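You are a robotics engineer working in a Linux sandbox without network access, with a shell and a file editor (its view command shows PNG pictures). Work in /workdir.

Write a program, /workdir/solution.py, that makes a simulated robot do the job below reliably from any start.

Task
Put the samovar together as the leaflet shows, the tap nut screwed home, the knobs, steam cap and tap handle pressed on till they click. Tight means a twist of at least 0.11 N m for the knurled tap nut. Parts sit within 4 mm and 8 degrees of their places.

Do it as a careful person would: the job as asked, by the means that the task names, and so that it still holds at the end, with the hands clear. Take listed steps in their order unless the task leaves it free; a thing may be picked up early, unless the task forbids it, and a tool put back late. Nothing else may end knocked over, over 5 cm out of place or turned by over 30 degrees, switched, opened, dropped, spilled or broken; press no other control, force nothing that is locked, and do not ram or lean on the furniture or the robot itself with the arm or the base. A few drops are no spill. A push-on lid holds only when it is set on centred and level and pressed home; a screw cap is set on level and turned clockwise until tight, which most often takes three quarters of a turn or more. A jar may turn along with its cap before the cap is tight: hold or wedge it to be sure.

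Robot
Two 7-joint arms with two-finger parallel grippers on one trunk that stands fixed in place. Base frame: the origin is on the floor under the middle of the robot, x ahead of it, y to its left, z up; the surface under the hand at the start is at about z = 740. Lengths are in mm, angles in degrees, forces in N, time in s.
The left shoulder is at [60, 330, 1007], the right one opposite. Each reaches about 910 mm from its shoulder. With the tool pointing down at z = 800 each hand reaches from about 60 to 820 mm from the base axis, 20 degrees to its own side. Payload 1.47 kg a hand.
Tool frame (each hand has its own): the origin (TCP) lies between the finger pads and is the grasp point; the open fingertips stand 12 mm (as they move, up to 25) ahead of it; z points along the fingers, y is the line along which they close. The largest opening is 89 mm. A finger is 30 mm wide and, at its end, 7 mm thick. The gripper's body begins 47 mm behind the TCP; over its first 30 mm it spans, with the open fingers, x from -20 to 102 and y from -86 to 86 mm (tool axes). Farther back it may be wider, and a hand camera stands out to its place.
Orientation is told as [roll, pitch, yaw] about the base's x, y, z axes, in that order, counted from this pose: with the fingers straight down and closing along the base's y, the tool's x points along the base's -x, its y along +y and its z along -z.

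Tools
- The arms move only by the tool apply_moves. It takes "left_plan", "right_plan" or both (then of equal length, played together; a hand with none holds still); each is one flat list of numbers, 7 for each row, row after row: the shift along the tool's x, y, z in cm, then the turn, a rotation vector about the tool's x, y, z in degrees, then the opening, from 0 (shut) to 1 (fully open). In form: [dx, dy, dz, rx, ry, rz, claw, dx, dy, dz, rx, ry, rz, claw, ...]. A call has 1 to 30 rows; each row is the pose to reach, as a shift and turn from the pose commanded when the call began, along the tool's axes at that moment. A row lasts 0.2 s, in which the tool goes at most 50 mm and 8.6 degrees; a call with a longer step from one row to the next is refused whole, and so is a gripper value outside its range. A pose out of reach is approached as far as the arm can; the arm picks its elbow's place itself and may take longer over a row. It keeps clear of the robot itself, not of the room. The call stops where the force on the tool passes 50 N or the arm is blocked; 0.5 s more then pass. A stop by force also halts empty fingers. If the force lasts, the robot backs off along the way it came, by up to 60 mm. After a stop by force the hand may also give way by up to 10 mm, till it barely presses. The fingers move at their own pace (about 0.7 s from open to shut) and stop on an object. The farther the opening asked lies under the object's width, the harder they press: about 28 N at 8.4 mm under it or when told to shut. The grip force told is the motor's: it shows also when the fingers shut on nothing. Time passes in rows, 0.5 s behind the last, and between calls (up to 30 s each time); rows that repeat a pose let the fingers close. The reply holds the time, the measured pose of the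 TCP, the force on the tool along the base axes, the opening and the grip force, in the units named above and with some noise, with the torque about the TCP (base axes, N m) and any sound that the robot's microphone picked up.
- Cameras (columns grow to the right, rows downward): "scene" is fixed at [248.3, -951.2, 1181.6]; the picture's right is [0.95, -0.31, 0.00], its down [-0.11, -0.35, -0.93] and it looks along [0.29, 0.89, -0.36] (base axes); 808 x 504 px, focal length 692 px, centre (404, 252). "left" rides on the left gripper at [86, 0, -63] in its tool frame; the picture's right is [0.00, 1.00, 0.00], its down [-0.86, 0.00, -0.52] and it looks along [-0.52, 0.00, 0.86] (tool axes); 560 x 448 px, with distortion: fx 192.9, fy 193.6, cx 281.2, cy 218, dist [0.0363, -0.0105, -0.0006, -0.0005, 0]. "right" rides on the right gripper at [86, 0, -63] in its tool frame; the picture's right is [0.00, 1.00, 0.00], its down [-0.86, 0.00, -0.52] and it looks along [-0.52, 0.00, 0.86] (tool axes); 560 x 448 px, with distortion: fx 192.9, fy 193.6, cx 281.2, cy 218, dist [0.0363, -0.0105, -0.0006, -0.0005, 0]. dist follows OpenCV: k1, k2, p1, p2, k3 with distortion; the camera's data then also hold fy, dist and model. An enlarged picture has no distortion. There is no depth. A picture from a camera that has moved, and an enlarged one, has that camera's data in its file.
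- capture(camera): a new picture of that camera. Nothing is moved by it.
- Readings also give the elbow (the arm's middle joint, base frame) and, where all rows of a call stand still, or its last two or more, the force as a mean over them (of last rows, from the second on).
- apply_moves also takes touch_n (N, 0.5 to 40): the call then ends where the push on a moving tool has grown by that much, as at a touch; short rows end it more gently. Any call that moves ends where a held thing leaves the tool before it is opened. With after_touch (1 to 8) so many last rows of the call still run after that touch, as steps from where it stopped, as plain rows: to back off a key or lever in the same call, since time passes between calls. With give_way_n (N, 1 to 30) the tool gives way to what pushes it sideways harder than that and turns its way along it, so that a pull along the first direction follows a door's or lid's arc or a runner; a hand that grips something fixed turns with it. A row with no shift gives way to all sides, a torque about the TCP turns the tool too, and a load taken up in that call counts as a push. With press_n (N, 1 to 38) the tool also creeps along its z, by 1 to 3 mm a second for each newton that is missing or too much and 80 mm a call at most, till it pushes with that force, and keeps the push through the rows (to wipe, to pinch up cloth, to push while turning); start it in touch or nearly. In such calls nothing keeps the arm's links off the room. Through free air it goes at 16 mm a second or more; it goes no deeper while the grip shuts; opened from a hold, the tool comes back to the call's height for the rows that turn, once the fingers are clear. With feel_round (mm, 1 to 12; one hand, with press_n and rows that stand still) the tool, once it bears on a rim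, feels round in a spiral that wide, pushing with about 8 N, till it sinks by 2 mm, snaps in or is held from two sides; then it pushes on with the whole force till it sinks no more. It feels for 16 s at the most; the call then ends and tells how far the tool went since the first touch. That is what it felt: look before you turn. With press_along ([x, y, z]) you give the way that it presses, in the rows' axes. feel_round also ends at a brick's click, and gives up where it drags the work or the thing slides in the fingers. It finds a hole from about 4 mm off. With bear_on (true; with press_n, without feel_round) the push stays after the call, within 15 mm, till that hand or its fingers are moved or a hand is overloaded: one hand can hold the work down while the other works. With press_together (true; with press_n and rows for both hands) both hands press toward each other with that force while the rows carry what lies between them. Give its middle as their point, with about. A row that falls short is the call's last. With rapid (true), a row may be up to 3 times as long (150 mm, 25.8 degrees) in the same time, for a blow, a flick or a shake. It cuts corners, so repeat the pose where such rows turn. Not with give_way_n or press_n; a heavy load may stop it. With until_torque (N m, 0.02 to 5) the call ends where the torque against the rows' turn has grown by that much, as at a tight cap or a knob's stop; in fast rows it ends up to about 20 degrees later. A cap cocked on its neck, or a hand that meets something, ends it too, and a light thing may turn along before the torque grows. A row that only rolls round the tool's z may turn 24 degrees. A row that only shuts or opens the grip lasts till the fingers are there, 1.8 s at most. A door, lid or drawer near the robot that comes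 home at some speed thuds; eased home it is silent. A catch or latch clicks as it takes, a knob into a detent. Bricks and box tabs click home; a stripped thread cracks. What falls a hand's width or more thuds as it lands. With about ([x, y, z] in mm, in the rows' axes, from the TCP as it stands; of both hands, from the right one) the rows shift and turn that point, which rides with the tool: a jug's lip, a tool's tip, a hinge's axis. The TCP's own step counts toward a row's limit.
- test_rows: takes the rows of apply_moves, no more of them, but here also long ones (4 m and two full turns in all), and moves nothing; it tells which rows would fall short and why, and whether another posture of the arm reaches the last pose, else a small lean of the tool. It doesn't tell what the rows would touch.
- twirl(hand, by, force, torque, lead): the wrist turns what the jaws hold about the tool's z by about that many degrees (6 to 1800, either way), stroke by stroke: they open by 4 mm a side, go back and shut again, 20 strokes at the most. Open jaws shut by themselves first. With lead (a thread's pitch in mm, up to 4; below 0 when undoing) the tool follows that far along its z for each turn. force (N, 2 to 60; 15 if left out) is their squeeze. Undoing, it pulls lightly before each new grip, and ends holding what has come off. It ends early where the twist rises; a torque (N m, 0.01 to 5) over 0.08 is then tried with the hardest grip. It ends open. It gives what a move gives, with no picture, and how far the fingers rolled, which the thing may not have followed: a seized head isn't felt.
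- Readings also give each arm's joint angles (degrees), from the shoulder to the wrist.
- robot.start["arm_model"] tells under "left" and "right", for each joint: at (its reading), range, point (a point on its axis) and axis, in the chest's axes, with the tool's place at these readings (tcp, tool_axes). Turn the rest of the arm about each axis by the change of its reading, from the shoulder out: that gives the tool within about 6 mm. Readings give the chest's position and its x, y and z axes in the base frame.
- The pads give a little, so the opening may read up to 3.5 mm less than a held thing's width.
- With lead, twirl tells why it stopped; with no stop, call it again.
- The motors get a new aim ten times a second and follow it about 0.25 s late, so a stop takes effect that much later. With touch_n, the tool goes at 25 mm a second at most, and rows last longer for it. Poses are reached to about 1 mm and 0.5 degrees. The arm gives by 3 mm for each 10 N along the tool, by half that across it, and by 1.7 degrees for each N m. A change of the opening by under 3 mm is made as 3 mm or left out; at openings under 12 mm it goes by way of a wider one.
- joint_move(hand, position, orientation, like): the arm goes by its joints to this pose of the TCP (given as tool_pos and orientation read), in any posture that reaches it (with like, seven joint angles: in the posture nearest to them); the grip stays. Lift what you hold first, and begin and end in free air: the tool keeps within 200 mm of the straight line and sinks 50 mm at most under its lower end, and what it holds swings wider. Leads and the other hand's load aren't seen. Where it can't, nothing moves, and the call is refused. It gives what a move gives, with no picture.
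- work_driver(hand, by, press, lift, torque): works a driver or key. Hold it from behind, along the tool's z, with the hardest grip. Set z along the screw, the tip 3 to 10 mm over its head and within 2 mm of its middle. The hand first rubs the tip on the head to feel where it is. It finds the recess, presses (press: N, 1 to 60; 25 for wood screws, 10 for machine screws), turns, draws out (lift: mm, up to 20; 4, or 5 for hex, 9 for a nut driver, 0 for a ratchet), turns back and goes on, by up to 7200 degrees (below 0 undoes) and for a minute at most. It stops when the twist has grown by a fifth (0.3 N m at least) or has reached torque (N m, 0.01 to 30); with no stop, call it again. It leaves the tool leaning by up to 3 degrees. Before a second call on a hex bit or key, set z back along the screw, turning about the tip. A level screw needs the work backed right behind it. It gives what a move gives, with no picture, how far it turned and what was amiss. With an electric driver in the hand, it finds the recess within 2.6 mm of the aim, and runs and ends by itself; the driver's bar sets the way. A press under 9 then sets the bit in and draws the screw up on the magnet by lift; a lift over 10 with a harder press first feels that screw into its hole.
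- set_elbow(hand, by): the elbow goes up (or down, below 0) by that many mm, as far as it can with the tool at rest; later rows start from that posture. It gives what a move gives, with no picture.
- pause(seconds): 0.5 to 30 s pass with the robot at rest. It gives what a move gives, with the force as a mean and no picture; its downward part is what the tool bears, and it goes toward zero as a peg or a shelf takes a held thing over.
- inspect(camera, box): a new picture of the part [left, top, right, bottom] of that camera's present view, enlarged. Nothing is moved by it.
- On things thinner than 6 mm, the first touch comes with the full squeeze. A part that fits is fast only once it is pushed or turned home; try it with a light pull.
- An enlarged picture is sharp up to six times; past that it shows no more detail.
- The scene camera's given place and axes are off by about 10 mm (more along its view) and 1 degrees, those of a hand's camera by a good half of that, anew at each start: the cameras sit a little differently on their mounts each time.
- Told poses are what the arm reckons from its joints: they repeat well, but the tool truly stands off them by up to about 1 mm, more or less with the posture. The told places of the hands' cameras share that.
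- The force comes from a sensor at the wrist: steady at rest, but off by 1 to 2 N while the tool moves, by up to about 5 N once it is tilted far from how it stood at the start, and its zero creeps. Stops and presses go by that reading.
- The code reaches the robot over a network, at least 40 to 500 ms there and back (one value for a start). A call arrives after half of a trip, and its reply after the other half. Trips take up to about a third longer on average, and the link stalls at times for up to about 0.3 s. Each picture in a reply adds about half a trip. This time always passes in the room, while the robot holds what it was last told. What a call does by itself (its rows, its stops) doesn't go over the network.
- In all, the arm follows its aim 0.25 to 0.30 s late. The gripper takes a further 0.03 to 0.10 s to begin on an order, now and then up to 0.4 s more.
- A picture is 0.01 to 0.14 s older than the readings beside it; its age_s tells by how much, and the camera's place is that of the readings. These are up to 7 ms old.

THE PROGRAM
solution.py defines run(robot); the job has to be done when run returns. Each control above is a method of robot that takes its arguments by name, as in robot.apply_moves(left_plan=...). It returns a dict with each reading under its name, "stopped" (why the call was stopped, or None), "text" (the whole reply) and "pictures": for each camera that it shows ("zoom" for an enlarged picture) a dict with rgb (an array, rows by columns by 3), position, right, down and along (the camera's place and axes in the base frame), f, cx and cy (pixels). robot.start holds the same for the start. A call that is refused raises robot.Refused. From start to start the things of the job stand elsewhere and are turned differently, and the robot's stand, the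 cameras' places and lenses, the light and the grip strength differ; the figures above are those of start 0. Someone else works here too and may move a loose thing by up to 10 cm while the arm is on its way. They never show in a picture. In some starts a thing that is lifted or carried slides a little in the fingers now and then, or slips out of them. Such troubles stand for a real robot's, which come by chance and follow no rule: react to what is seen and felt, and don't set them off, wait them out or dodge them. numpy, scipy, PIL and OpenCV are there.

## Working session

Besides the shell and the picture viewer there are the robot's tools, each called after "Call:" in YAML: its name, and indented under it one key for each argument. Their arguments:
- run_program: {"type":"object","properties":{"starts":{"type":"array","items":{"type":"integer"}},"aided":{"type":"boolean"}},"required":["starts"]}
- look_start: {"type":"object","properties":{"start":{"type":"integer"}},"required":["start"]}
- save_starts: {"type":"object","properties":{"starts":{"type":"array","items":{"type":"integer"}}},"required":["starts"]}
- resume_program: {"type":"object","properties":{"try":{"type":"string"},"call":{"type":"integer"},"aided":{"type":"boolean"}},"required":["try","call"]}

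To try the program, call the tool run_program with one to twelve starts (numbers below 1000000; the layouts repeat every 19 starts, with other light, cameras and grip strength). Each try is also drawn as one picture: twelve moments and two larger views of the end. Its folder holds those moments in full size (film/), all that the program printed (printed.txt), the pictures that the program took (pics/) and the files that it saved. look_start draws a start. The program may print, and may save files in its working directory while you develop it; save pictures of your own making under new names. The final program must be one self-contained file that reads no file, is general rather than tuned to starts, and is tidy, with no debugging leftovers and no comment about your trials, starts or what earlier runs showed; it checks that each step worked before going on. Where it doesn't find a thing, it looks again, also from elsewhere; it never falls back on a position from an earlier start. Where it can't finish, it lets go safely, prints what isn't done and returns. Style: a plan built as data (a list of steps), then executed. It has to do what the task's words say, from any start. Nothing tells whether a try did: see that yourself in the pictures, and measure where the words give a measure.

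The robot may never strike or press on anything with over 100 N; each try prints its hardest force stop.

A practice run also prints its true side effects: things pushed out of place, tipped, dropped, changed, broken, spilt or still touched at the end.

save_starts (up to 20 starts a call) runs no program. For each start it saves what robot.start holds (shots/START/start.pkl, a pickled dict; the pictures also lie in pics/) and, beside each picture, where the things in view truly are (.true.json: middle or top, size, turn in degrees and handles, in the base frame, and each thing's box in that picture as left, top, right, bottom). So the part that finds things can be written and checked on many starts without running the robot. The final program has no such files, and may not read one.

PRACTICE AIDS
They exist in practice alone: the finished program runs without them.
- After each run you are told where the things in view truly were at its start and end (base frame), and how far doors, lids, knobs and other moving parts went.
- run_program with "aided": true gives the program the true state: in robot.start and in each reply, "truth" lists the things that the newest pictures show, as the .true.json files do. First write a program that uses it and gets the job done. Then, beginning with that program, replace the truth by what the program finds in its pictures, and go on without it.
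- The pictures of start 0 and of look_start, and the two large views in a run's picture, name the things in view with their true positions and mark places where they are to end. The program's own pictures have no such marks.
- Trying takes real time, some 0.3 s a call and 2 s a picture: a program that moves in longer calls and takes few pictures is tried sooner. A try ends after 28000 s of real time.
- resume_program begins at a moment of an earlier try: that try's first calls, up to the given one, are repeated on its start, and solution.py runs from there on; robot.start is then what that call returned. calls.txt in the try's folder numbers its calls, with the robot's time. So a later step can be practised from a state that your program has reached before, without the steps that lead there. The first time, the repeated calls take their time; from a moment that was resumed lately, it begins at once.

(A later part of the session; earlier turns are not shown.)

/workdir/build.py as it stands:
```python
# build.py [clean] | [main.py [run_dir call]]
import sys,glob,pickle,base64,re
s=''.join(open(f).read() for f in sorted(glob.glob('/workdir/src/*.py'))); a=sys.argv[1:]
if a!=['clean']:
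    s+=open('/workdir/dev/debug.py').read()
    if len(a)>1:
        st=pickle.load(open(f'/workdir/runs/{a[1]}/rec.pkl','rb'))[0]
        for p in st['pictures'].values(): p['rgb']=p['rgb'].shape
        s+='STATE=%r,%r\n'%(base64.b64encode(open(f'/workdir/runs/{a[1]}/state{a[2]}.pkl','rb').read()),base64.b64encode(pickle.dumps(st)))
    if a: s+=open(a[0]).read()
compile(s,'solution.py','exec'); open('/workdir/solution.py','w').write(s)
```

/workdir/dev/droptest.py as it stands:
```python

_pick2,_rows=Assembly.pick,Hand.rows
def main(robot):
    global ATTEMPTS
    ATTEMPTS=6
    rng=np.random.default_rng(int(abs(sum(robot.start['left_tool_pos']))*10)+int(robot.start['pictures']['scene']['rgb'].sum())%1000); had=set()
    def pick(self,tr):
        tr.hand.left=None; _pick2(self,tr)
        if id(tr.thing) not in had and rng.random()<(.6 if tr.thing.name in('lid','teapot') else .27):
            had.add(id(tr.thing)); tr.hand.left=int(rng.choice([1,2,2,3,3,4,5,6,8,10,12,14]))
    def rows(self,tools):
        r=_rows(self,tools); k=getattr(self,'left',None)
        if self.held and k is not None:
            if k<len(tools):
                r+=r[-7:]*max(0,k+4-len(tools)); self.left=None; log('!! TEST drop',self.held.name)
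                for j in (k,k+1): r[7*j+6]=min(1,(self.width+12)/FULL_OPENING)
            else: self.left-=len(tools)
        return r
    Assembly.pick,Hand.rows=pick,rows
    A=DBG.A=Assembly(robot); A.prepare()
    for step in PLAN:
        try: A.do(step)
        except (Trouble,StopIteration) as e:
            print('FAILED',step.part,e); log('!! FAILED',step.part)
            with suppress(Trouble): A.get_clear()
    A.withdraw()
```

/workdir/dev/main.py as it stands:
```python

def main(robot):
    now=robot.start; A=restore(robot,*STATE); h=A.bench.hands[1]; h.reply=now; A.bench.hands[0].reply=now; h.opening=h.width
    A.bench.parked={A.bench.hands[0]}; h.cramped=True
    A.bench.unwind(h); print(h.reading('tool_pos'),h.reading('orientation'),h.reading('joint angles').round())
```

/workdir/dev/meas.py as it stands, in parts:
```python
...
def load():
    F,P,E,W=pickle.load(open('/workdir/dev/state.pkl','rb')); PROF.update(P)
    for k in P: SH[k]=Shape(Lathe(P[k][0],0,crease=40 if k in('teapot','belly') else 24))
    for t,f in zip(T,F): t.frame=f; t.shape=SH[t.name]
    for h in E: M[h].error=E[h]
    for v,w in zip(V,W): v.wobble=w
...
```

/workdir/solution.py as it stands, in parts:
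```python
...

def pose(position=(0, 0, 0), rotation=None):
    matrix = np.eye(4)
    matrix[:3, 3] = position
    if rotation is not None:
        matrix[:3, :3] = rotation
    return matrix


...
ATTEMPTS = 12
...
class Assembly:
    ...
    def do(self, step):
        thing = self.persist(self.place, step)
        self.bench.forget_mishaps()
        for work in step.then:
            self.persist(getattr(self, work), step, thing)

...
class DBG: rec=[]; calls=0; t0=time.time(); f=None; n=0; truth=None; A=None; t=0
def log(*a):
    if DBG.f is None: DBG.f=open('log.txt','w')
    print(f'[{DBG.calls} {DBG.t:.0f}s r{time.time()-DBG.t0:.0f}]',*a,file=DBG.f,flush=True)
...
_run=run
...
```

```bash
cd /workdir && python3 - <<'E'
import pickle
st=pickle.load(open('/workdir/runs/034_start236/rec.pkl','rb'))[0]; p=list(st['pictures']['left']['position'])
s=open('/workdir/dev/droptest.py').read()
s=s.replace("    global ATTEMPTS\n    ATTEMPTS=6\n",f"    global ATTEMPTS\n    if np.abs(np.subtract(robot.start['pictures']['left']['position'],{p})).max()<.05: return _run(robot)\n    ATTEMPTS=5\n")
s=s.replace("(.6 if tr.thing.name in('lid','teapot') else .27)",".24")
s=s.replace("        try: A.do(step)\n","        if time.time()-DBG.t0>5000: print('time up before',step.part); break\n        try: A.do(step)\n")
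s=s.replace("log('!! TEST drop',self.held.name)","log('!! TEST drop',self.held.name); print('drop',self.held.name)")
open('/workdir/dev/droptest4.py','w').write(s); print(p)
E
python3 build.py dev/droptest4.py && rm -rf src_v11 && cp -r src src_v11
```

```text
[np.float64(303.2), np.float64(38.4), np.float64(1153.9)]
```

Call:
run_program:
  starts: [236,164,165,166,167,168,169,170,171,173,174,176]
  aided: true

```text
start 236: the program ran to its end; ended at 3981 s after 1457 calls; force stops 0; side effects: none; picture: runs/036_start236/film.png
truly, at the start (base frame, mm): samovar body middle [523.0, -5.0, 815.0], turned 93.0 degrees; copper drip bowl middle [592.0, -280.0, 757.0], turned -90.0 degrees; tap cone middle [542.0, -454.0, 767.0], turned 75.0 degrees; wooden handle grip middle [465.0, -230.0, 754.0], turned -90.0 degrees; wooden handle grip middle [464.0, -314.0, 753.0], turned 36.0 degrees; copper fire tube middle [612.0, 195.0, 814.0], turned -123.0 degrees; charcoal basket middle [655.0, -235.0, 782.0], turned -90.0 degrees; samovar lid middle [497.0, 335.0, 759.0], turned -93.0 degrees; samovar crown middle [468.0, 184.0, 765.0], turned -55.0 degrees; china teapot middle [643.0, 316.0, 779.0], turned -93.0 degrees; tea strainer middle [451.0, -403.0, 766.0], turned -74.0 degrees; china teapot lid middle [655.0, -410.0, 759.0], turned -90.0 degrees; knurled tap nut middle [580.0, -341.0, 750.0], turned -3.0 degrees; tap handle middle [583.0, -446.0, 751.0], turned -89.0 degrees; black lid knob middle [399.0, -317.0, 751.0], turned -79.0 degrees; black lid knob middle [535.0, -322.0, 755.0], turned -133.0 degrees
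truly, at the end (base frame, mm): samovar body middle [523.0, -4.0, 815.0], turned 93.0 degrees; copper drip bowl middle [612.0, 2.0, 759.0], turned -103.0 degrees; tap cone middle [587.0, 0.0, 829.0], turned 115.0 degrees; wooden handle grip middle [477.0, -111.0, 870.0], turned -87.0 degrees; wooden handle grip middle [464.0, 97.0, 870.0], turned 93.0 degrees; copper fire tube middle [470.0, -8.0, 862.0], turned -147.0 degrees; charcoal basket middle [470.0, -7.0, 908.0], turned -64.0 degrees; samovar lid middle [469.0, -7.0, 899.0], turned 94.0 degrees; samovar crown middle [470.0, -7.0, 941.0], turned -66.0 degrees; china teapot middle [470.0, -6.0, 987.0], turned 93.0 degrees; tea strainer middle [470.0, -6.0, 1008.0], turned -28.0 degrees; china teapot lid middle [470.0, -5.0, 1039.0], turned -38.0 degrees; knurled tap nut middle [587.0, 0.0, 826.0], turned 41.0 degrees; tap handle middle [587.0, 0.0, 863.0], turned 92.0 degrees; black lid knob middle [473.0, -59.0, 908.0], turned -58.0 degrees; black lid knob middle [466.0, 45.0, 908.0], turned -59.0 degrees
Trouble: the knob slipped out of the fingers
Trouble: no hand can take the knob to its place
Trouble: no hand can take the knob to its place
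Trouble: no hand can take the knob to its place
Trouble: no hand can take the knob to its place
Trouble: no hand can take the knob to its place
Trouble: no hand can take the knob to its place
Trouble: no hand can take the knob to its place
Trouble: no hand can take the knob to its place
The samovar is put together.

start 164: the program ran to its end; ended at 1500 s after 683 calls; force stops 0; side effects: none; picture: runs/036_start164/film.png
truly, at the start (base frame, mm): samovar body middle [529.0, -14.0, 815.0], turned -82.0 degrees; copper drip bowl middle [542.0, -280.0, 757.0], turned -90.0 degrees; tap cone middle [449.0, -357.0, 767.0], turned 52.0 degrees; wooden handle grip middle [389.0, -226.0, 753.0], turned -3.0 degrees; wooden handle grip middle [449.0, -275.0, 754.0], turned 100.0 degrees; copper fire tube middle [562.0, 202.0, 814.0], turned 113.0 degrees; charcoal basket middle [605.0, -235.0, 782.0], turned -90.0 degrees; samovar lid middle [467.0, 336.0, 759.0], turned -88.0 degrees; samovar crown middle [473.0, 201.0, 765.0], turned -88.0 degrees; china teapot middle [627.0, 362.0, 779.0], turned 4.0 degrees; tea strainer middle [605.0, -320.0, 766.0], turned -90.0 degrees; china teapot lid middle [611.0, -428.0, 759.0], turned -2.0 degrees; knurled tap nut middle [392.0, -431.0, 750.0], turned 103.0 degrees; tap handle middle [449.0, -400.0, 751.0], turned -2.0 degrees; black lid knob middle [336.0, -314.0, 751.0], turned -167.0 degrees; black lid knob middle [538.0, -409.0, 755.0], turned -60.0 degrees
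truly, at the end (base frame, mm): samovar body middle [569.0, -44.0, 815.0], turned -84.0 degrees; copper drip bowl middle [479.0, -53.0, 759.0], turned -29.0 degrees; tap cone middle [504.0, -51.0, 829.0], turned 85.0 degrees; wooden handle grip middle [612.0, 65.0, 870.0], turned 96.0 degrees; wooden handle grip middle [632.0, -142.0, 870.0], turned 96.0 degrees; copper fire tube middle [622.0, -40.0, 862.0], turned 91.0 degrees; charcoal basket middle [621.0, -40.0, 908.0], turned -78.0 degrees; samovar lid middle [621.0, -40.0, 899.0], turned -84.0 degrees; samovar crown middle [621.0, -40.0, 941.0], turned -114.0 degrees; china teapot middle [622.0, -40.0, 987.0], turned -85.0 degrees; tea strainer middle [622.0, -39.0, 1008.0], turned -66.0 degrees; china teapot lid middle [621.0, -39.0, 1039.0], turned 33.0 degrees; knurled tap nut middle [505.0, -51.0, 826.0], turned 174.0 degrees; tap handle middle [504.0, -51.0, 863.0], turned 96.0 degrees; black lid knob middle [626.0, -91.0, 908.0], turned -84.0 degrees; black lid knob middle [615.0, 12.0, 908.0], turned -26.0 degrees
Trouble: the place of the drip bowl is not to be seen
drop drip bowl
Trouble: the drip bowl slipped out of the fingers
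drop lid
Trouble: the lid slipped out of the fingers
drop knob
Trouble: the knob slipped out of the fingers

start 165: the program ran to its end; ended at 1449 s after 730 calls; force stops 0; side effects: none; picture: runs/036_start165/film.png
truly, at the start (base frame, mm): samovar body middle [462.0, 75.0, 815.0], turned 82.0 degrees; copper drip bowl middle [488.0, -175.0, 757.0], turned -90.0 degrees; tap cone middle [482.0, -283.0, 767.0], turned 9.0 degrees; wooden handle grip middle [321.0, -273.0, 753.0], turned -6.0 degrees; wooden handle grip middle [393.0, -282.0, 753.0], turned 5.0 degrees; copper fire tube middle [565.0, 308.0, 814.0], turned -175.0 degrees; charcoal basket middle [569.0, -141.0, 782.0], turned 146.0 degrees; samovar lid middle [399.0, 417.0, 759.0], turned -87.0 degrees; samovar crown middle [365.0, 282.0, 765.0], turned 168.0 degrees; china teapot middle [576.0, 396.0, 779.0], turned 3.0 degrees; tea strainer middle [551.0, -215.0, 766.0], turned -90.0 degrees; china teapot lid middle [552.0, -305.0, 759.0], turned -90.0 degrees; knurled tap nut middle [348.0, -342.0, 750.0], turned -123.0 degrees; tap handle middle [343.0, -200.0, 751.0], turned 40.0 degrees; black lid knob middle [320.0, -123.0, 755.0], turned 72.0 degrees; black lid knob middle [466.0, -319.0, 755.0], turned 15.0 degrees
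truly, at the end (base frame, mm): samovar body middle [462.0, 75.0, 815.0], turned 82.0 degrees; copper drip bowl middle [550.0, 63.0, 759.0], turned -67.0 degrees; tap cone middle [526.0, 66.0, 829.0], turned 39.0 degrees; wooden handle grip middle [423.0, 186.0, 870.0], turned 83.0 degrees; wooden handle grip middle [397.0, -21.0, 870.0], turned 83.0 degrees; copper fire tube middle [409.0, 83.0, 862.0], turned 148.0 degrees; charcoal basket middle [410.0, 83.0, 908.0], turned 178.0 degrees; samovar lid middle [409.0, 84.0, 899.0], turned 83.0 degrees; samovar crown middle [409.0, 84.0, 941.0], turned 145.0 degrees; china teapot middle [409.0, 83.0, 987.0], turned 83.0 degrees; tea strainer middle [409.0, 83.0, 1008.0], turned -58.0 degrees; china teapot lid middle [408.0, 83.0, 1039.0], turned -38.0 degrees; knurled tap nut middle [526.0, 67.0, 826.0], turned -55.0 degrees; tap handle middle [526.0, 66.0, 863.0], turned 83.0 degrees; black lid knob middle [403.0, 32.0, 908.0], turned 79.0 degrees; black lid knob middle [416.0, 136.0, 908.0], turned 90.0 degrees
Trouble: the tap handle slipped out of the fingers
drop grip
Trouble: the grip slipped out of the fingers
drop knob
Trouble: the knob slipped out of the fingers

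start 166: the program ran to its end; ended at 2248 s after 1020 calls; force stops 0; side effects: none; picture: runs/036_start166/film.png
truly, at the start (base frame, mm): samovar body middle [665.0, 65.0, 815.0], turned -91.0 degrees; copper drip bowl middle [642.0, -230.0, 757.0], turned -90.0 degrees; tap cone middle [574.0, -235.0, 767.0], turned 107.0 degrees; wooden handle grip middle [439.0, -358.0, 749.0], turned 10.0 degrees; wooden handle grip middle [515.0, -235.0, 754.0], turned -90.0 degrees; copper fire tube middle [694.0, 258.0, 814.0], turned -95.0 degrees; charcoal basket middle [738.0, -183.0, 782.0], turned 163.0 degrees; samovar lid middle [555.0, 428.0, 759.0], turned 174.0 degrees; samovar crown middle [584.0, 263.0, 765.0], turned -84.0 degrees; china teapot middle [692.0, 431.0, 779.0], turned 82.0 degrees; tea strainer middle [705.0, -270.0, 766.0], turned -90.0 degrees; china teapot lid middle [691.0, -389.0, 759.0], turned 22.0 degrees; knurled tap nut middle [570.0, -280.0, 750.0], turned 170.0 degrees; tap handle middle [651.0, -322.0, 751.0], turned -101.0 degrees; black lid knob middle [484.0, -322.0, 755.0], turned 94.0 degrees; black lid knob middle [616.0, -331.0, 755.0], turned -165.0 degrees
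truly, at the end (base frame, mm): samovar body middle [666.0, 65.0, 815.0], turned -91.0 degrees; copper drip bowl middle [577.0, 67.0, 759.0], turned -63.0 degrees; tap cone middle [601.0, 66.0, 829.0], turned -180.0 degrees; wooden handle grip middle [717.0, -40.0, 870.0], turned 88.0 degrees; wooden handle grip middle [723.0, 168.0, 870.0], turned -91.0 degrees; copper fire tube middle [719.0, 63.0, 862.0], turned -114.0 degrees; charcoal basket middle [719.0, 63.0, 908.0], turned -171.0 degrees; samovar lid middle [719.0, 65.0, 899.0], turned -90.0 degrees; samovar crown middle [719.0, 64.0, 941.0], turned -103.0 degrees; china teapot middle [692.0, 431.0, 779.0], turned 82.0 degrees; tea strainer middle [516.0, -67.0, 762.0], turned -60.0 degrees; china teapot lid middle [691.0, -389.0, 759.0], turned 22.0 degrees; knurled tap nut middle [601.0, 66.0, 826.0], turned 144.0 degrees; tap handle middle [601.0, 66.0, 863.0], turned -90.0 degrees; black lid knob middle [719.0, 13.0, 908.0], turned 153.0 degrees; black lid knob middle [719.0, 117.0, 908.0], turned 114.0 degrees
drop tap cone
Trouble: the tap cone slipped out of the fingers
drop tap nut
Trouble: the tap nut slipped out of the fingers
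drop fire tube
Trouble: the fire tube slipped out of the fingers
drop lid
Trouble: the lid slipped out of the fingers
drop steam cap
Trouble: the steam cap slipped out of the fingers
drop knob
Trouble: the knob slipped out of the fingers
time up before teapot

start 167: the program ran to its end; ended at 2150 s after 1092 calls; force stops 0; side effects: none; picture: runs/036_start167/film.png
truly, at the start (base frame, mm): samovar body middle [410.0, -2.0, 815.0], turned -89.0 degrees; copper drip bowl middle [442.0, -230.0, 757.0], turned -90.0 degrees; tap cone middle [432.0, -399.0, 767.0], turned 97.0 degrees; wooden handle grip middle [241.0, -193.0, 749.0], turned -30.0 degrees; wooden handle grip middle [315.0, -235.0, 754.0], turned -90.0 degrees; copper fire tube middle [537.0, 252.0, 814.0], turned 64.0 degrees; charcoal basket middle [505.0, -185.0, 782.0], turned -90.0 degrees; samovar lid middle [359.0, 426.0, 759.0], turned 55.0 degrees; samovar crown middle [329.0, 252.0, 765.0], turned 68.0 degrees; china teapot middle [507.0, 388.0, 779.0], turned -93.0 degrees; tea strainer middle [505.0, -270.0, 766.0], turned -90.0 degrees; china teapot lid middle [505.0, -360.0, 759.0], turned -90.0 degrees; knurled tap nut middle [310.0, -349.0, 750.0], turned -5.0 degrees; tap handle middle [445.0, -325.0, 751.0], turned 156.0 degrees; black lid knob middle [374.0, -198.0, 755.0], turned -64.0 degrees; black lid knob middle [306.0, -275.0, 755.0], turned 162.0 degrees
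truly, at the end (base frame, mm): samovar body middle [410.0, -1.0, 815.0], turned -90.0 degrees; copper drip bowl middle [320.0, -3.0, 759.0], turned -42.0 degrees; tap cone middle [345.0, -2.0, 829.0], turned 170.0 degrees; wooden handle grip middle [463.0, 103.0, 870.0], turned -89.0 degrees; wooden handle grip middle [464.0, -105.0, 870.0], turned 90.0 degrees; copper fire tube middle [463.0, 0.0, 862.0], turned 35.0 degrees; charcoal basket middle [462.0, -1.0, 908.0], turned -86.0 degrees; samovar lid middle [464.0, 0.0, 899.0], turned -87.0 degrees; samovar crown middle [463.0, 0.0, 941.0], turned -90.0 degrees; china teapot middle [463.0, -1.0, 987.0], turned -90.0 degrees; tea strainer middle [464.0, -1.0, 1008.0], turned -59.0 degrees; china teapot lid middle [465.0, -1.0, 1039.0], turned -44.0 degrees; knurled tap nut middle [345.0, -2.0, 826.0], turned 7.0 degrees; tap handle middle [345.0, -2.0, 863.0], turned -89.0 degrees; black lid knob middle [461.0, 52.0, 908.0], turned -48.0 degrees; black lid knob middle [466.0, -52.0, 908.0], turned 164.0 degrees
drop drip bowl
Trouble: the drip bowl slipped out of the fingers
Trouble: the tap handle slipped out of the fingers
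drop grip
Trouble: the grip slipped out of the fingers
drop grip
Trouble: the grip slipped out of the fingers
drop lid
Trouble: the lid slipped out of the fingers
Trouble: the steam cap is no longer where it was
drop steam cap
Trouble: the steam cap slipped out of the fingers
drop crown
Trouble: the crown slipped out of the fingers

start 168: the program ran to its end; ended at 1721 s after 755 calls; force stops 0; side effects: none; picture: runs/036_start168/film.png
truly, at the start (base frame, mm): samovar body middle [457.0, 81.0, 815.0], turned 96.0 degrees; copper drip bowl middle [473.0, -172.0, 757.0], turned 132.0 degrees; tap cone middle [407.0, -208.0, 767.0], turned 80.0 degrees; wooden handle grip middle [342.0, -104.0, 753.0], turned 115.0 degrees; wooden handle grip middle [337.0, -221.0, 753.0], turned -102.0 degrees; copper fire tube middle [491.0, 300.0, 814.0], turned -20.0 degrees; charcoal basket middle [585.0, -116.0, 782.0], turned -61.0 degrees; samovar lid middle [399.0, 443.0, 759.0], turned -89.0 degrees; samovar crown middle [403.0, 309.0, 765.0], turned -89.0 degrees; china teapot middle [547.0, 437.0, 779.0], turned -89.0 degrees; tea strainer middle [555.0, -220.0, 766.0], turned -90.0 degrees; china teapot lid middle [561.0, -298.0, 759.0], turned 96.0 degrees; knurled tap nut middle [492.0, -253.0, 750.0], turned -144.0 degrees; tap handle middle [445.0, -335.0, 751.0], turned -106.0 degrees; black lid knob middle [289.0, -308.0, 751.0], turned -148.0 degrees; black lid knob middle [350.0, -306.0, 755.0], turned -30.0 degrees
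truly, at the end (base frame, mm): samovar body middle [459.0, 80.0, 815.0], turned 96.0 degrees; copper drip bowl middle [549.0, 89.0, 760.0], turned 151.0 degrees; tap cone middle [523.0, 87.0, 829.0], turned 74.0 degrees; wooden handle grip middle [483.0, 192.0, 749.0], turned 56.0 degrees; wooden handle grip middle [509.0, -29.0, 749.0], turned -86.0 degrees; copper fire tube middle [491.0, 300.0, 814.0], turned -20.0 degrees; charcoal basket middle [585.0, -114.0, 782.0], turned -63.0 degrees; samovar lid middle [399.0, 443.0, 759.0], turned -89.0 degrees; samovar crown middle [403.0, 309.0, 765.0], turned -89.0 degrees; china teapot middle [547.0, 437.0, 779.0], turned -89.0 degrees; tea strainer middle [552.0, -217.0, 766.0], turned -92.0 degrees; china teapot lid middle [556.0, -295.0, 759.0], turned 94.0 degrees; knurled tap nut middle [523.0, 87.0, 826.0], turned -151.0 degrees; tap handle middle [404.0, -195.0, 751.0], turned -137.0 degrees; black lid knob middle [289.0, -308.0, 751.0], turned -148.0 degrees; black lid knob middle [345.0, -296.0, 755.0], turned -32.0 degrees
drop tap cone
Trouble: the tap cone slipped out of the fingers
drop tap handle
Trouble: the tap handle slipped out of the fingers
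Trouble: the fingers missed the tap handle, or took more than that
drop steam cap
Trouble: the steam cap slipped out of the fingers
Trouble: the fingers missed the tap handle, or took more than that
Trouble: the fingers missed the tap handle, or took more than that
FAILED tap handle the fingers missed the tap handle, or took more than that
time up before grip

start 169: the program ran to its end; ended at 2159 s after 1166 calls; force stops 0; side effects: none; picture: runs/036_start169/film.png
truly, at the start (base frame, mm): samovar body middle [513.0, 29.0, 815.0], turned -3.0 degrees; copper drip bowl middle [492.0, -230.0, 757.0], turned -90.0 degrees; tap cone middle [345.0, -319.0, 767.0], turned 12.0 degrees; wooden handle grip middle [365.0, -180.0, 754.0], turned -90.0 degrees; wooden handle grip middle [408.0, -235.0, 753.0], turned 105.0 degrees; copper fire tube middle [509.0, 277.0, 814.0], turned -86.0 degrees; charcoal basket middle [568.0, -205.0, 782.0], turned 114.0 degrees; samovar lid middle [396.0, 409.0, 759.0], turned -84.0 degrees; samovar crown middle [362.0, 259.0, 765.0], turned -163.0 degrees; china teapot middle [544.0, 395.0, 779.0], turned -85.0 degrees; tea strainer middle [555.0, -270.0, 766.0], turned -90.0 degrees; china teapot lid middle [555.0, -360.0, 759.0], turned -90.0 degrees; knurled tap nut middle [387.0, -369.0, 750.0], turned 85.0 degrees; tap handle middle [457.0, -381.0, 751.0], turned 43.0 degrees; black lid knob middle [327.0, -357.0, 755.0], turned -146.0 degrees; black lid knob middle [465.0, -314.0, 755.0], turned -83.0 degrees
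truly, at the end (base frame, mm): samovar body middle [513.0, 29.0, 815.0], turned -3.0 degrees; copper drip bowl middle [508.0, -61.0, 759.0], turned -139.0 degrees; tap cone middle [509.0, -36.0, 829.0], turned 39.0 degrees; wooden handle grip middle [412.0, 87.0, 870.0], turned -3.0 degrees; wooden handle grip middle [620.0, 75.0, 870.0], turned 176.0 degrees; copper fire tube middle [516.0, 82.0, 862.0], turned -113.0 degrees; charcoal basket middle [516.0, 81.0, 908.0], turned 144.0 degrees; samovar lid middle [515.0, 82.0, 899.0], turned -3.0 degrees; samovar crown middle [516.0, 81.0, 941.0], turned 172.0 degrees; china teapot middle [516.0, 82.0, 987.0], turned -3.0 degrees; tea strainer middle [514.0, 82.0, 1008.0], turned -62.0 degrees; china teapot lid middle [514.0, 82.0, 1039.0], turned -53.0 degrees; knurled tap nut middle [502.0, -62.0, 756.0], turned 174.0 degrees; tap handle middle [509.0, -36.0, 863.0], turned -3.0 degrees; black lid knob middle [567.0, 79.0, 908.0], turned 17.0 degrees; black lid knob middle [463.0, 85.0, 908.0], turned -44.0 degrees
drop tap nut
Trouble: the tap nut slipped out of the fingers
Trouble: the tap nut is not to be seen
Trouble: the tap nut is not to be seen
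Trouble: the tap nut is not to be seen
Trouble: no hand can take the tap nut to its place
FAILED tap nut no hand can take the tap nut to its place
drop grip
Trouble: the grip slipped out of the fingers
drop steam cap
Trouble: the steam cap slipped out of the fingers
drop crown
Trouble: the crown slipped out of the fingers
drop teapot lid
Trouble: the teapot lid slipped out of the fingers

start 170: the program ran to its end; ended at 3239 s after 1349 calls; force stops 0; side effects: samovar knob on the floor; picture: runs/036_start170/film.png
truly, at the start (base frame, mm): samovar body middle [416.0, -30.0, 815.0], turned -88.0 degrees; copper drip bowl middle [411.0, -291.0, 757.0], turned -2.0 degrees; tap cone middle [404.0, -449.0, 767.0], turned -136.0 degrees; wooden handle grip middle [315.0, -230.0, 754.0], turned -90.0 degrees; wooden handle grip middle [315.0, -285.0, 754.0], turned -90.0 degrees; copper fire tube middle [530.0, 189.0, 814.0], turned -94.0 degrees; charcoal basket middle [505.0, -235.0, 782.0], turned -90.0 degrees; samovar lid middle [353.0, 334.0, 759.0], turned -91.0 degrees; samovar crown middle [338.0, 183.0, 765.0], turned 45.0 degrees; china teapot middle [522.0, 345.0, 779.0], turned 145.0 degrees; tea strainer middle [505.0, -320.0, 766.0], turned -90.0 degrees; china teapot lid middle [505.0, -410.0, 759.0], turned -90.0 degrees; knurled tap nut middle [367.0, -355.0, 750.0], turned -112.0 degrees; tap handle middle [447.0, -381.0, 751.0], turned -113.0 degrees; black lid knob middle [245.0, -263.0, 751.0], turned -11.0 degrees; black lid knob middle [316.0, -406.0, 755.0], turned -143.0 degrees
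truly, at the end (base frame, mm): samovar body middle [438.0, 34.0, 815.0], turned -86.0 degrees; copper drip bowl middle [349.0, 29.0, 760.0], turned 61.0 degrees; tap cone middle [374.0, 30.0, 829.0], turned -73.0 degrees; wooden handle grip middle [486.0, 142.0, 870.0], turned -87.0 degrees; wooden handle grip middle [500.0, -66.0, 870.0], turned -86.0 degrees; copper fire tube middle [492.0, 38.0, 862.0], turned -106.0 degrees; charcoal basket middle [492.0, 38.0, 908.0], turned -62.0 degrees; samovar lid middle [491.0, 36.0, 899.0], turned -86.0 degrees; samovar crown middle [338.0, 183.0, 765.0], turned 45.0 degrees; china teapot middle [522.0, 345.0, 779.0], turned 145.0 degrees; tea strainer middle [505.0, -320.0, 766.0], turned -90.0 degrees; china teapot lid middle [505.0, -410.0, 759.0], turned -90.0 degrees; knurled tap nut middle [374.0, 30.0, 826.0], turned -52.0 degrees; tap handle middle [374.0, 30.0, 863.0], turned 94.0 degrees; black lid knob middle [194.0, 394.0, 11.0], turned 173.0 degrees; black lid knob middle [316.0, -406.0, 755.0], turned -143.0 degrees
drop drip bowl
Trouble: the drip bowl slipped out of the fingers
drop tap handle
Trouble: the tap handle slipped out of the fingers
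drop knob
Trouble: the knob slipped out of the fingers
Trouble: the knob is not to be seen
Trouble: the knob is not to be seen
Trouble: the knob is not to be seen
Trouble: the knob is not to be seen
FAILED knob the knob is not to be seen
Trouble: the knob is not to be seen
Trouble: the knob is not to be seen
Trouble: the knob is not to be seen
Trouble: the knob is not to be seen
Trouble: the knob is not to be seen
FAILED knob the knob is not to be seen
time up before crown

start 171: the program ran to its end; ended at 2832 s after 1496 calls; force stops 0; side effects: samovar grip on the floor; picture: runs/036_start171/film.png
truly, at the start (base frame, mm): samovar body middle [562.0, 38.0, 815.0], turned 178.0 degrees; copper drip bowl middle [542.0, -230.0, 757.0], turned -90.0 degrees; tap cone middle [509.0, -292.0, 767.0], turned 15.0 degrees; wooden handle grip middle [401.0, -180.0, 755.0], turned -120.0 degrees; wooden handle grip middle [415.0, -235.0, 754.0], turned -90.0 degrees; copper fire tube middle [557.0, 254.0, 814.0], turned -29.0 degrees; charcoal basket middle [635.0, -355.0, 782.0], turned 36.0 degrees; samovar lid middle [447.0, 395.0, 759.0], turned -91.0 degrees; samovar crown middle [406.0, 245.0, 765.0], turned -117.0 degrees; china teapot middle [623.0, 400.0, 779.0], turned 7.0 degrees; tea strainer middle [629.0, -274.0, 766.0], turned -177.0 degrees; china teapot lid middle [395.0, -329.0, 759.0], turned 94.0 degrees; knurled tap nut middle [477.0, -230.0, 750.0], turned -115.0 degrees; tap handle middle [483.0, -336.0, 751.0], turned 119.0 degrees; black lid knob middle [336.0, -327.0, 751.0], turned 75.0 degrees; black lid knob middle [427.0, -397.0, 755.0], turned 29.0 degrees
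truly, at the end (base frame, mm): samovar body middle [562.0, 40.0, 815.0], turned 178.0 degrees; copper drip bowl middle [565.0, 129.0, 760.0], turned -57.0 degrees; tap cone middle [564.0, 104.0, 829.0], turned 37.0 degrees; wooden handle grip middle [228.0, -233.0, 9.0], turned -7.0 degrees; wooden handle grip middle [416.0, -234.0, 754.0], turned -90.0 degrees; copper fire tube middle [559.0, -14.0, 862.0], turned -55.0 degrees; charcoal basket middle [559.0, -14.0, 908.0], turned 72.0 degrees; samovar lid middle [559.0, -13.0, 899.0], turned 179.0 degrees; samovar crown middle [406.0, 245.0, 765.0], turned -117.0 degrees; china teapot middle [623.0, 400.0, 779.0], turned 7.0 degrees; tea strainer middle [630.0, -274.0, 766.0], turned -177.0 degrees; china teapot lid middle [395.0, -329.0, 759.0], turned 94.0 degrees; knurled tap nut middle [564.0, 104.0, 826.0], turned -87.0 degrees; tap handle middle [564.0, 104.0, 863.0], turned 179.0 degrees; black lid knob middle [611.0, -14.0, 908.0], turned 16.0 degrees; black lid knob middle [428.0, -396.0, 755.0], turned 28.0 degrees
drop drip bowl
Trouble: the drip bowl slipped out of the fingers
Trouble: the drip bowl is no longer where it was
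drop grip
Trouble: the grip slipped out of the fingers
Trouble: the grip is not to be seen
Trouble: the grip is not to be seen
Trouble: the grip is not to be seen
Trouble: the grip is not to be seen
FAILED grip the grip is not to be seen
Trouble: the grip is not to be seen
Trouble: the grip is not to be seen
Trouble: the grip is not to be seen
Trouble: the grip is not to be seen
Trouble: the grip is not to be seen
FAILED grip the grip is not to be seen
drop steam cap
Trouble: the steam cap slipped out of the fingers
drop knob
Trouble: the knob slipped out of the fingers
time up before knob

start 173: the program ran to its end; ended at 1127 s after 617 calls; force stops 0; side effects: none; picture: runs/036_start173/film.png
truly, at the start (base frame, mm): samovar body middle [437.0, 95.0, 815.0], turned -98.0 degrees; copper drip bowl middle [492.0, -180.0, 757.0], turned -90.0 degrees; tap cone middle [384.0, -251.0, 767.0], turned -170.0 degrees; wooden handle grip middle [264.0, -162.0, 749.0], turned 24.0 degrees; wooden handle grip middle [365.0, -185.0, 754.0], turned -90.0 degrees; copper fire tube middle [569.0, 302.0, 814.0], turned -89.0 degrees; charcoal basket middle [516.0, -116.0, 782.0], turned -157.0 degrees; samovar lid middle [410.0, 440.0, 759.0], turned -89.0 degrees; samovar crown middle [448.0, 300.0, 765.0], turned 7.0 degrees; china teapot middle [557.0, 431.0, 779.0], turned -89.0 degrees; tea strainer middle [555.0, -220.0, 766.0], turned -90.0 degrees; china teapot lid middle [527.0, -310.0, 759.0], turned 150.0 degrees; knurled tap nut middle [353.0, -326.0, 750.0], turned 34.0 degrees; tap handle middle [420.0, -355.0, 752.0], turned 24.0 degrees; black lid knob middle [417.0, -136.0, 755.0], turned 156.0 degrees; black lid knob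 middle [417.0, -241.0, 755.0], turned -19.0 degrees
truly, at the end (base frame, mm): samovar body middle [437.0, 95.0, 815.0], turned -98.0 degrees; copper drip bowl middle [349.0, 107.0, 759.0], turned 172.0 degrees; tap cone middle [373.0, 104.0, 829.0], turned -146.0 degrees; wooden handle grip middle [476.0, -16.0, 870.0], turned 82.0 degrees; wooden handle grip middle [507.0, 189.0, 870.0], turned 82.0 degrees; copper fire tube middle [490.0, 87.0, 862.0], turned -114.0 degrees; charcoal basket middle [490.0, 87.0, 908.0], turned -148.0 degrees; samovar lid middle [490.0, 86.0, 899.0], turned -98.0 degrees; samovar crown middle [490.0, 86.0, 941.0], turned -27.0 degrees; china teapot middle [491.0, 84.0, 987.0], turned -98.0 degrees; tea strainer middle [491.0, 84.0, 1008.0], turned -56.0 degrees; china teapot lid middle [490.0, 85.0, 1039.0], turned -162.0 degrees; knurled tap nut middle [373.0, 104.0, 826.0], turned 91.0 degrees; tap handle middle [373.0, 104.0, 863.0], turned -99.0 degrees; black lid knob middle [498.0, 137.0, 908.0], turned -153.0 degrees; black lid knob middle [483.0, 34.0, 908.0], turned 5.0 degrees
drop steam cap
Trouble: the steam cap slipped out of the fingers
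drop knob
Trouble: the knob slipped out of the fingers
Trouble: the crown slipped out of the fingers

start 174: the program ran to its end; ended at 1494 s after 827 calls; force stops 0; side effects: none; picture: runs/036_start174/film.png
truly, at the start (base frame, mm): samovar body middle [509.0, 28.0, 815.0], turned -95.0 degrees; copper drip bowl middle [538.0, -295.0, 757.0], turned -172.0 degrees; tap cone middle [570.0, -356.0, 767.0], turned 132.0 degrees; wooden handle grip middle [418.0, -183.0, 754.0], turned -89.0 degrees; wooden handle grip middle [419.0, -282.0, 753.0], turned -97.0 degrees; copper fire tube middle [556.0, 232.0, 814.0], turned 52.0 degrees; charcoal basket middle [608.0, -184.0, 782.0], turned -89.0 degrees; samovar lid middle [461.0, 395.0, 759.0], turned -93.0 degrees; samovar crown middle [457.0, 238.0, 765.0], turned 81.0 degrees; china teapot middle [623.0, 413.0, 779.0], turned 177.0 degrees; tea strainer middle [610.0, -269.0, 766.0], turned -89.0 degrees; china teapot lid middle [629.0, -387.0, 759.0], turned 5.0 degrees; knurled tap nut middle [434.0, -355.0, 750.0], turned -122.0 degrees; tap handle middle [450.0, -401.0, 751.0], turned -88.0 degrees; black lid knob middle [483.0, -181.0, 755.0], turned -89.0 degrees; black lid knob middle [502.0, -401.0, 755.0], turned 138.0 degrees
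truly, at the end (base frame, mm): samovar body middle [509.0, 27.0, 815.0], turned -95.0 degrees; copper drip bowl middle [420.0, 35.0, 759.0], turned -70.0 degrees; tap cone middle [444.0, 32.0, 829.0], turned -174.0 degrees; wooden handle grip middle [574.0, 126.0, 870.0], turned -96.0 degrees; wooden handle grip middle [551.0, -81.0, 870.0], turned 85.0 degrees; copper fire tube middle [562.0, 22.0, 862.0], turned 38.0 degrees; charcoal basket middle [561.0, 22.0, 908.0], turned -63.0 degrees; samovar lid middle [562.0, 22.0, 899.0], turned -95.0 degrees; samovar crown middle [562.0, 22.0, 941.0], turned 68.0 degrees; china teapot middle [563.0, 22.0, 987.0], turned -95.0 degrees; tea strainer middle [563.0, 22.0, 1008.0], turned -63.0 degrees; china teapot lid middle [563.0, 23.0, 1039.0], turned 42.0 degrees; knurled tap nut middle [445.0, 33.0, 826.0], turned -63.0 degrees; tap handle middle [444.0, 32.0, 863.0], turned -95.0 degrees; black lid knob middle [566.0, 73.0, 908.0], turned -68.0 degrees; black lid knob middle [557.0, -30.0, 908.0], turned -174.0 degrees
Trouble: the grip is no longer where it was
drop grip
Trouble: the grip slipped out of the fingers
drop lid
Trouble: the lid slipped out of the fingers
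drop knob
Trouble: the knob slipped out of the fingers
Trouble: the knob is no longer where it was
Trouble: the crown is no longer where it was

start 176: the program ran to its end; ended at 2096 s after 981 calls; force stops 0; side effects: none; picture: runs/036_start176/film.png
truly, at the start (base frame, mm): samovar body middle [409.0, 104.0, 815.0], turned -94.0 degrees; copper drip bowl middle [442.0, -180.0, 757.0], turned -90.0 degrees; tap cone middle [347.0, -239.0, 767.0], turned -31.0 degrees; wooden handle grip middle [315.0, -130.0, 754.0], turned -90.0 degrees; wooden handle grip middle [315.0, -185.0, 754.0], turned -90.0 degrees; copper fire tube middle [433.0, 296.0, 814.0], turned -96.0 degrees; charcoal basket middle [504.0, -115.0, 782.0], turned 82.0 degrees; samovar lid middle [348.0, 440.0, 759.0], turned -90.0 degrees; samovar crown middle [348.0, 305.0, 765.0], turned -90.0 degrees; china teapot middle [511.0, 457.0, 779.0], turned 170.0 degrees; tea strainer middle [505.0, -220.0, 766.0], turned -90.0 degrees; china teapot lid middle [485.0, -313.0, 759.0], turned -69.0 degrees; knurled tap nut middle [295.0, -346.0, 750.0], turned 76.0 degrees; tap handle middle [361.0, -313.0, 751.0], turned -36.0 degrees; black lid knob middle [274.0, -234.0, 755.0], turned -50.0 degrees; black lid knob middle [380.0, -185.0, 755.0], turned -90.0 degrees
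truly, at the end (base frame, mm): samovar body middle [410.0, 104.0, 815.0], turned -95.0 degrees; copper drip bowl middle [321.0, 111.0, 759.0], turned -86.0 degrees; tap cone middle [345.0, 109.0, 829.0], turned -7.0 degrees; wooden handle grip middle [473.0, 203.0, 870.0], turned -95.0 degrees; wooden handle grip middle [456.0, -4.0, 870.0], turned -94.0 degrees; copper fire tube middle [463.0, 100.0, 862.0], turned -142.0 degrees; charcoal basket middle [462.0, 100.0, 908.0], turned 109.0 degrees; samovar lid middle [464.0, 99.0, 899.0], turned -96.0 degrees; samovar crown middle [464.0, 100.0, 941.0], turned -111.0 degrees; china teapot middle [464.0, 99.0, 987.0], turned -91.0 degrees; tea strainer middle [463.0, 99.0, 1008.0], turned -51.0 degrees; china teapot lid middle [463.0, 99.0, 1039.0], turned -27.0 degrees; knurled tap nut middle [346.0, 110.0, 826.0], turned 124.0 degrees; tap handle middle [345.0, 109.0, 863.0], turned -95.0 degrees; black lid knob middle [458.0, 48.0, 908.0], turned -29.0 degrees; black lid knob middle [470.0, 151.0, 908.0], turned -70.0 degrees
drop grip
Trouble: the grip slipped out of the fingers
drop fire tube
Trouble: the fire tube slipped out of the fingers
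Trouble: something is in the fingers' way at the fire tube
Trouble: something is in the fingers' way at the fire tube
drop steam cap
Trouble: the steam cap slipped out of the fingers
Trouble: the fingers have a poor hold on the teapot
Trouble: the teapot slipped out of the fingers
```

```bash
cd /workdir; echo 236; ./lg 036_start236 380 1400 | grep -E 'plan|!|state|see pick knob|search knob \[0\.[5-9]' | cut -c1-150 | awk '/slipped/{f=1} f' | head -50
```

```text
236
[408] !! trouble in place the knob slipped out of the fingers
[438] search knob [0.62 0.28 0.28 0.22] [548.32 -40.35 739.93] lean 0 (([-1.69,-1.36,-5.07]),77,149.0)
[438] search knob [0.64 0.6 0.26 0.26] [558.96 -31.45 747.32] lean 74 (([0.85,0.73,-5.73]),77,149.0)
[469] search knob [0.6 0.26 0.25 0.13] [548.41 -39.83 739.45] lean 0 (([-1.59,-0.84,-5.55]),77,149.0)
[469] search knob [0.59 0.58 0.34 0.31] [555.88 -32.81 759.76] lean 134 (([-0.06,0.96,-3.88]),77,149.0)
[494] search knob [0.56] [547.99 -40.98 740.23] lean 0 (([-2.01,-1.97,-4.77]),77,149.0)
[502] search knob [0.57] [547.91 -41.09 740.] lean 0 (([-2.1 ,-2.08,-5.]),77,149.0)
[521] search knob [0.55] [547.01 -44.69 740.27] lean 0 (([-0.99,-0.7 ,-4.73]),77,145.0)
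[521] !! trouble in place no hand can take the knob to its place
[547] search knob [0.58 0.24 0.23 0.21] [546.95 -44.64 740.07] lean 0 (([-1.04,-0.66,-4.93]),77,145.0)
[547] search knob [0.62 0.61 0.31 0.27] [555.43 -38.97 759.89] lean 135 (([0.65,1.09,-3.83]),77,145.0)
[562] search knob [0.56 0.26 0.18 0.14] [547.21 -43.93 740.3] lean 0 (([-0.79,0.08,-4.7]),77,145.0)
[577] search knob [0.6 0.26 0.25 0.17] [546.95 -44.36 739.66] lean 0 (([-1.04,-0.37,-5.34]),77,145.0)
[577] search knob [0.6 0.58 0.37 0.32] [555.02 -38.41 759.73] lean 134 (([0.48,1.16,-3.93]),77,145.0)
[601] search knob [0.52] [546.29 -45.9 740.08] lean 0 (([-1.72,-1.9 ,-4.92]),77,145.0)
[612] search knob [0.55] [546.31 -45.95 740.02] lean 0 (([-1.7 ,-1.95,-4.98]),77,145.0)
[612] !! trouble in place no hand can take the knob to its place
[643] search knob [0.52 0.19 0.19 0.16] [546.5 -45.57 739.38] lean 0 (([-1.5 ,-1.58,-5.62]),77,145.0)
[643] search knob [0.54 0.53 0.25 0.23] [555.04 -39.27 759.73] lean 134 (([0.5 ,0.3 ,-3.93]),77,145.0)
[660] search knob [0.55 0.24 0.19 0.19] [546.95 -43.88 740.04] lean 0 (([-1.05,0.13,-4.96]),77,145.0)
[660] search knob [0.51 0.48 0.42 0.] [443.18 -411.35 753.87] lean 90 (([-101.84,-377.94,-2.14]),77,145.0)
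[681] search knob [0.61 0.27 0.25 0.14] [546.93 -44.49 739.48] lean 0 (([-1.07,-0.5 ,-5.52]),77,145.0)
[681] search knob [0.6 0.59 0.4 0.34] [555.32 -38.82 759.88] lean 134 (([0.62,0.98,-3.77]),77,145.0)
[705] search knob [0.58] [546.44 -46.12 739.97] lean 0 (([-1.57,-2.12,-5.03]),77,145.0)
[705] !! trouble in place no hand can take the knob to its place
[736] search knob [0.52 0.19 0.19 0.19] [546.31 -45.74 739.33] lean 0 (([-1.7 ,-1.76,-5.67]),77,145.0)
[736] search knob [0.54 0.51 0.26 0.26] [557.19 -37.35 750.86] lean 89 (([0.32,0.14,-5.02]),77,145.0)
[752] search knob [0.55 0.25 0.2 0.18] [547.13 -43.69 740.05] lean 0 (([-0.87,0.32,-4.95]),77,145.0)
[767] search knob [0.6 0.27 0.25 0.17] [546.82 -44.69 739.5] lean 0 (([-1.18,-0.7 ,-5.5]),77,145.0)
[767] search knob [0.6 0.49 0.36 0.31] [555.02 -38.54 759.75] lean 134 (([0.57,0.83,-3.86]),77,145.0)
[792] search knob [0.58] [546.4 -45.91 739.76] lean 0 (([-1.61,-1.91,-5.24]),77,145.0)
[792] !! trouble in place no hand can take the knob to its place
[822] search knob [0.55 0.21 0.2 0.17] [546.48 -45.8 739.55] lean 0 (([-1.53,-1.81,-5.45]),77,145.0)
[822] search knob [0.56 0.52 0.25 0.25] [557.03 -37.86 748.01] lean 75 (([0.43,-0.09,-5.14]),77,145.0)
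[839] search knob [0.58 0.23 0.21 0.18] [547.23 -44.07 740.1] lean 0 (([-0.78,-0.07,-4.9]),77,145.0)
[854] search knob [0.59 0.26 0.24 0.18] [546.78 -44.49 739.74] lean 0 (([-1.21,-0.5 ,-5.26]),77,145.0)
[854] search knob [0.57 0.56 0.35 0.33] [555.1 -38.64 759.83] lean 134 (([0.51,1.02,-3.83]),77,145.0)
[878] search knob [0.57] [546.33 -46. 739.78] lean 0 (([-1.67,-2.01,-5.22]),77,145.0)
[878] search knob [0.52 0.52] [556.6 -37.87 747.34] lean 75 (([0.13,-0.28,-5.8]),77,145.0)
[878] !! trouble in place no hand can take the knob to its place
[915] search knob [0.53 0.19 0.19 0.17] [546.46 -45.8 739.44] lean 0 (([-1.55,-1.82,-5.56]),77,145.0)
[915] search knob [0.54 0.54 0.25 0.22] [557.19 -37.37 750.86] lean 89 (([0.34,0.09,-5.]),77,145.0)
[932] search knob [0.56 0.21 0.19 0.19] [546.97 -44.05 740.41] lean 0 (([-1.03,-0.04,-4.59]),77,145.0)
[953] search knob [0.57 0.28 0.24 0.24] [547.02 -44.51 739.46] lean 0 (([-0.98,-0.52,-5.54]),77,145.0)
[953] search knob [0.56 0.56 0.35 0.32] [555.24 -38.86 759.89] lean 135 (([0.65,0.88,-3.82]),77,145.0)
[977] search knob [0.57] [546.37 -46.19 739.88] lean 0 (([-1.64,-2.18,-5.12]),77,145.0)
[977] !! trouble in place no hand can take the knob to its place
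[1007] search knob [0.52 0.23 0.21 0.17] [546.28 -45.83 739.36] lean 0 (([-1.73,-1.85,-5.64]),77,145.0)
[1007] search knob [0.56 0.51 0.25 0.23] [557.2 -37.28 750.73] lean 89 (([0.44,0.07,-5.11]),77,145.0)
[1024] search knob [0.57 0.26 0.19 0.18] [547.07 -43.92 740.09] lean 0 (([-0.93,0.08,-4.91]),77,145.0)
```

```bash
cd /workdir && ./lg 036_start168 200 760 | grep -E 'plan|!|state|see pick tap h|\] [lr] 1 .* w [0-9.]+ [12][0-9]\.[0-9] j7' | cut -c1-170 | awk '/state tap handle/{f=1} f' | head -50
```

```text
[332] == state tap handle
[340] plan tap handle right cost 8.0 tilt -0>-0 open 31 to [459.64 -132.52 755.88]
[343] see pick tap handle 0.76 [0.28 -0.01 -0.02 0.05 -0.16 0.39] at [466.14 -341.16 755.87] lean 103.1 err (([1.17,-0.28,0.01]),103,-106.0)
[345] r 1 [471.3,-342.1,777.8] [-0.2,0.2,163.8] F [0.5,0.5,0.2] w 17.2 28.0 j7 4.3 
[346] see pick tap handle 0.84 [-0.29 0.35 -0.15 -0.18 0.02 1.05] at [466.01 -340.28 755.72] lean 103.2 err (([0.93,0.22,-0.15]),103,-105.0)
[348] r 1 [471.2,-341.9,832.8] [-0.1,0.1,163.8] F [0.1,0.1,-0.7] w 17.2 27.9 j7 13.0 
[363] plan tap handle left cost 5.0 tilt 57>-38 open 52 to [441.45 -157.25 745.18]
[368] see pick tap handle 0.73 [-1.27 0.2 -0.04 -0.07 0.12 0.52] at [458.54 -133.92 755.84] lean 102.9 err (([-0.73,0.25,0.08]),103,-77.0)
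[370] l 1 [421.6,-142.3,771.2] [-0.1,56.5,-166.7] F [-0.6,-0.2,-0.6] w 31.6 28.5 j7 139.7 
[371] see pick tap handle 0.85 [0.52 0.14 -0.07 -0.01 0.15 -0.42] at [458.96 -133.37 755.78] lean 102.7 err (([-0.36,-0.05,0.07]),102,-77.0)
[373] !! TEST drop tap handle
[374] !! trouble in place the tap handle slipped out of the fingers
[462] plan tap handle right cost 13.4 tilt 10>10 open 46 to [557.73 -39.71 751.88]
[465] see pick tap handle 0.69 [0.13 0.12 -0.26 0.13 0.49 2.63] at [413.69 -162.74 755.62] lean 102.5 err (([0.67,-0.83,-0.01]),103,-106.0)
[467] r 1 [375.4,-150.5,776.0] [0.0,10.2,-16.6] F [-0.1,0.3,2.7] w 0.0 20.3 j7 -123.0 
[470] !! trouble in place the fingers missed the tap handle,or took more than that
[559] plan grip right cost 4.5 tilt -0>-0 open 38 to [476.54 -28.8 748.9]
[564] r 1 [337.5,-222.6,773.1] [0.1,-0.2,168.0] F [0.1,0.0,-0.7] w 18.0 28.0 j7 39.8 
[567] r 1 [336.8,-222.6,805.0] [0.0,0.0,168.0] F [-0.2,-0.1,-1.1] w 17.7 27.8 j7 42.7 
[583] plan steam cap right cost 1.2 tilt 0>0 open 37 to [573.19 -4.07 740.]
[589] r 1 [393.8,-259.3,770.2] [0.1,-0.2,169.6] F [-0.3,0.0,-0.7] Tz 0.03 w 16.8 27.3 j7 21.7 
[592] r 1 [393.6,-259.1,825.0] [0.1,-0.2,169.6] F [0.0,0.0,-0.8] w 16.8 27.7 j7 27.8 
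[592] !! TEST drop steam cap
[593] !! trouble in place the steam cap slipped out of the fingers
[613] plan grip right cost 5.0 tilt 0>0 open 82 to [508.16 175.02 748.9]
[618] r 1 [337.5,-94.3,769.7] [0.0,0.0,-65.3] F [-0.7,0.0,2.6] w 62.1 27.3 j7 -77.3 
[657] plan tap handle right cost 10.0 tilt -10>-10 open 46 to [458.32 -276.53 755.88]
[660] see pick tap handle 0.72 [0.14 -0.11 -0.14 0.17 0.25 0.12] at [392.49 -164.99 755.74] lean 102.7 err (([1.16,0.04,0.04]),103,-141.0)
[662] r 1 [370.2,-132.1,780.5] [-0.9,-9.7,129.7] F [0.8,1.4,11.2] w 6.8 27.3 j7 66.1 
[665] !! trouble in place the fingers missed the tap handle,or took more than that
[733] plan tap handle right cost 13.0 tilt -10>-10 open 46 to [459.55 -267.47 755.88]
[736] see pick tap handle 0.64 [-0.47 -0.18 -0.02 0.04 -0.15 -0.32] at [420.15 -151.8 755.86] lean 103.2 err (([0.41,-0.48,-0.]),103,-85.0)
[738] r 1 [380.1,-155.2,775.7] [0.3,-9.8,-175.5] F [0.1,-0.1,3.0] w 0.0 22.8 j7 24.9 
[741] !! trouble in place the fingers missed the tap handle,or took more than that
[741] !! FAILED tap handle
[755] == state end
```

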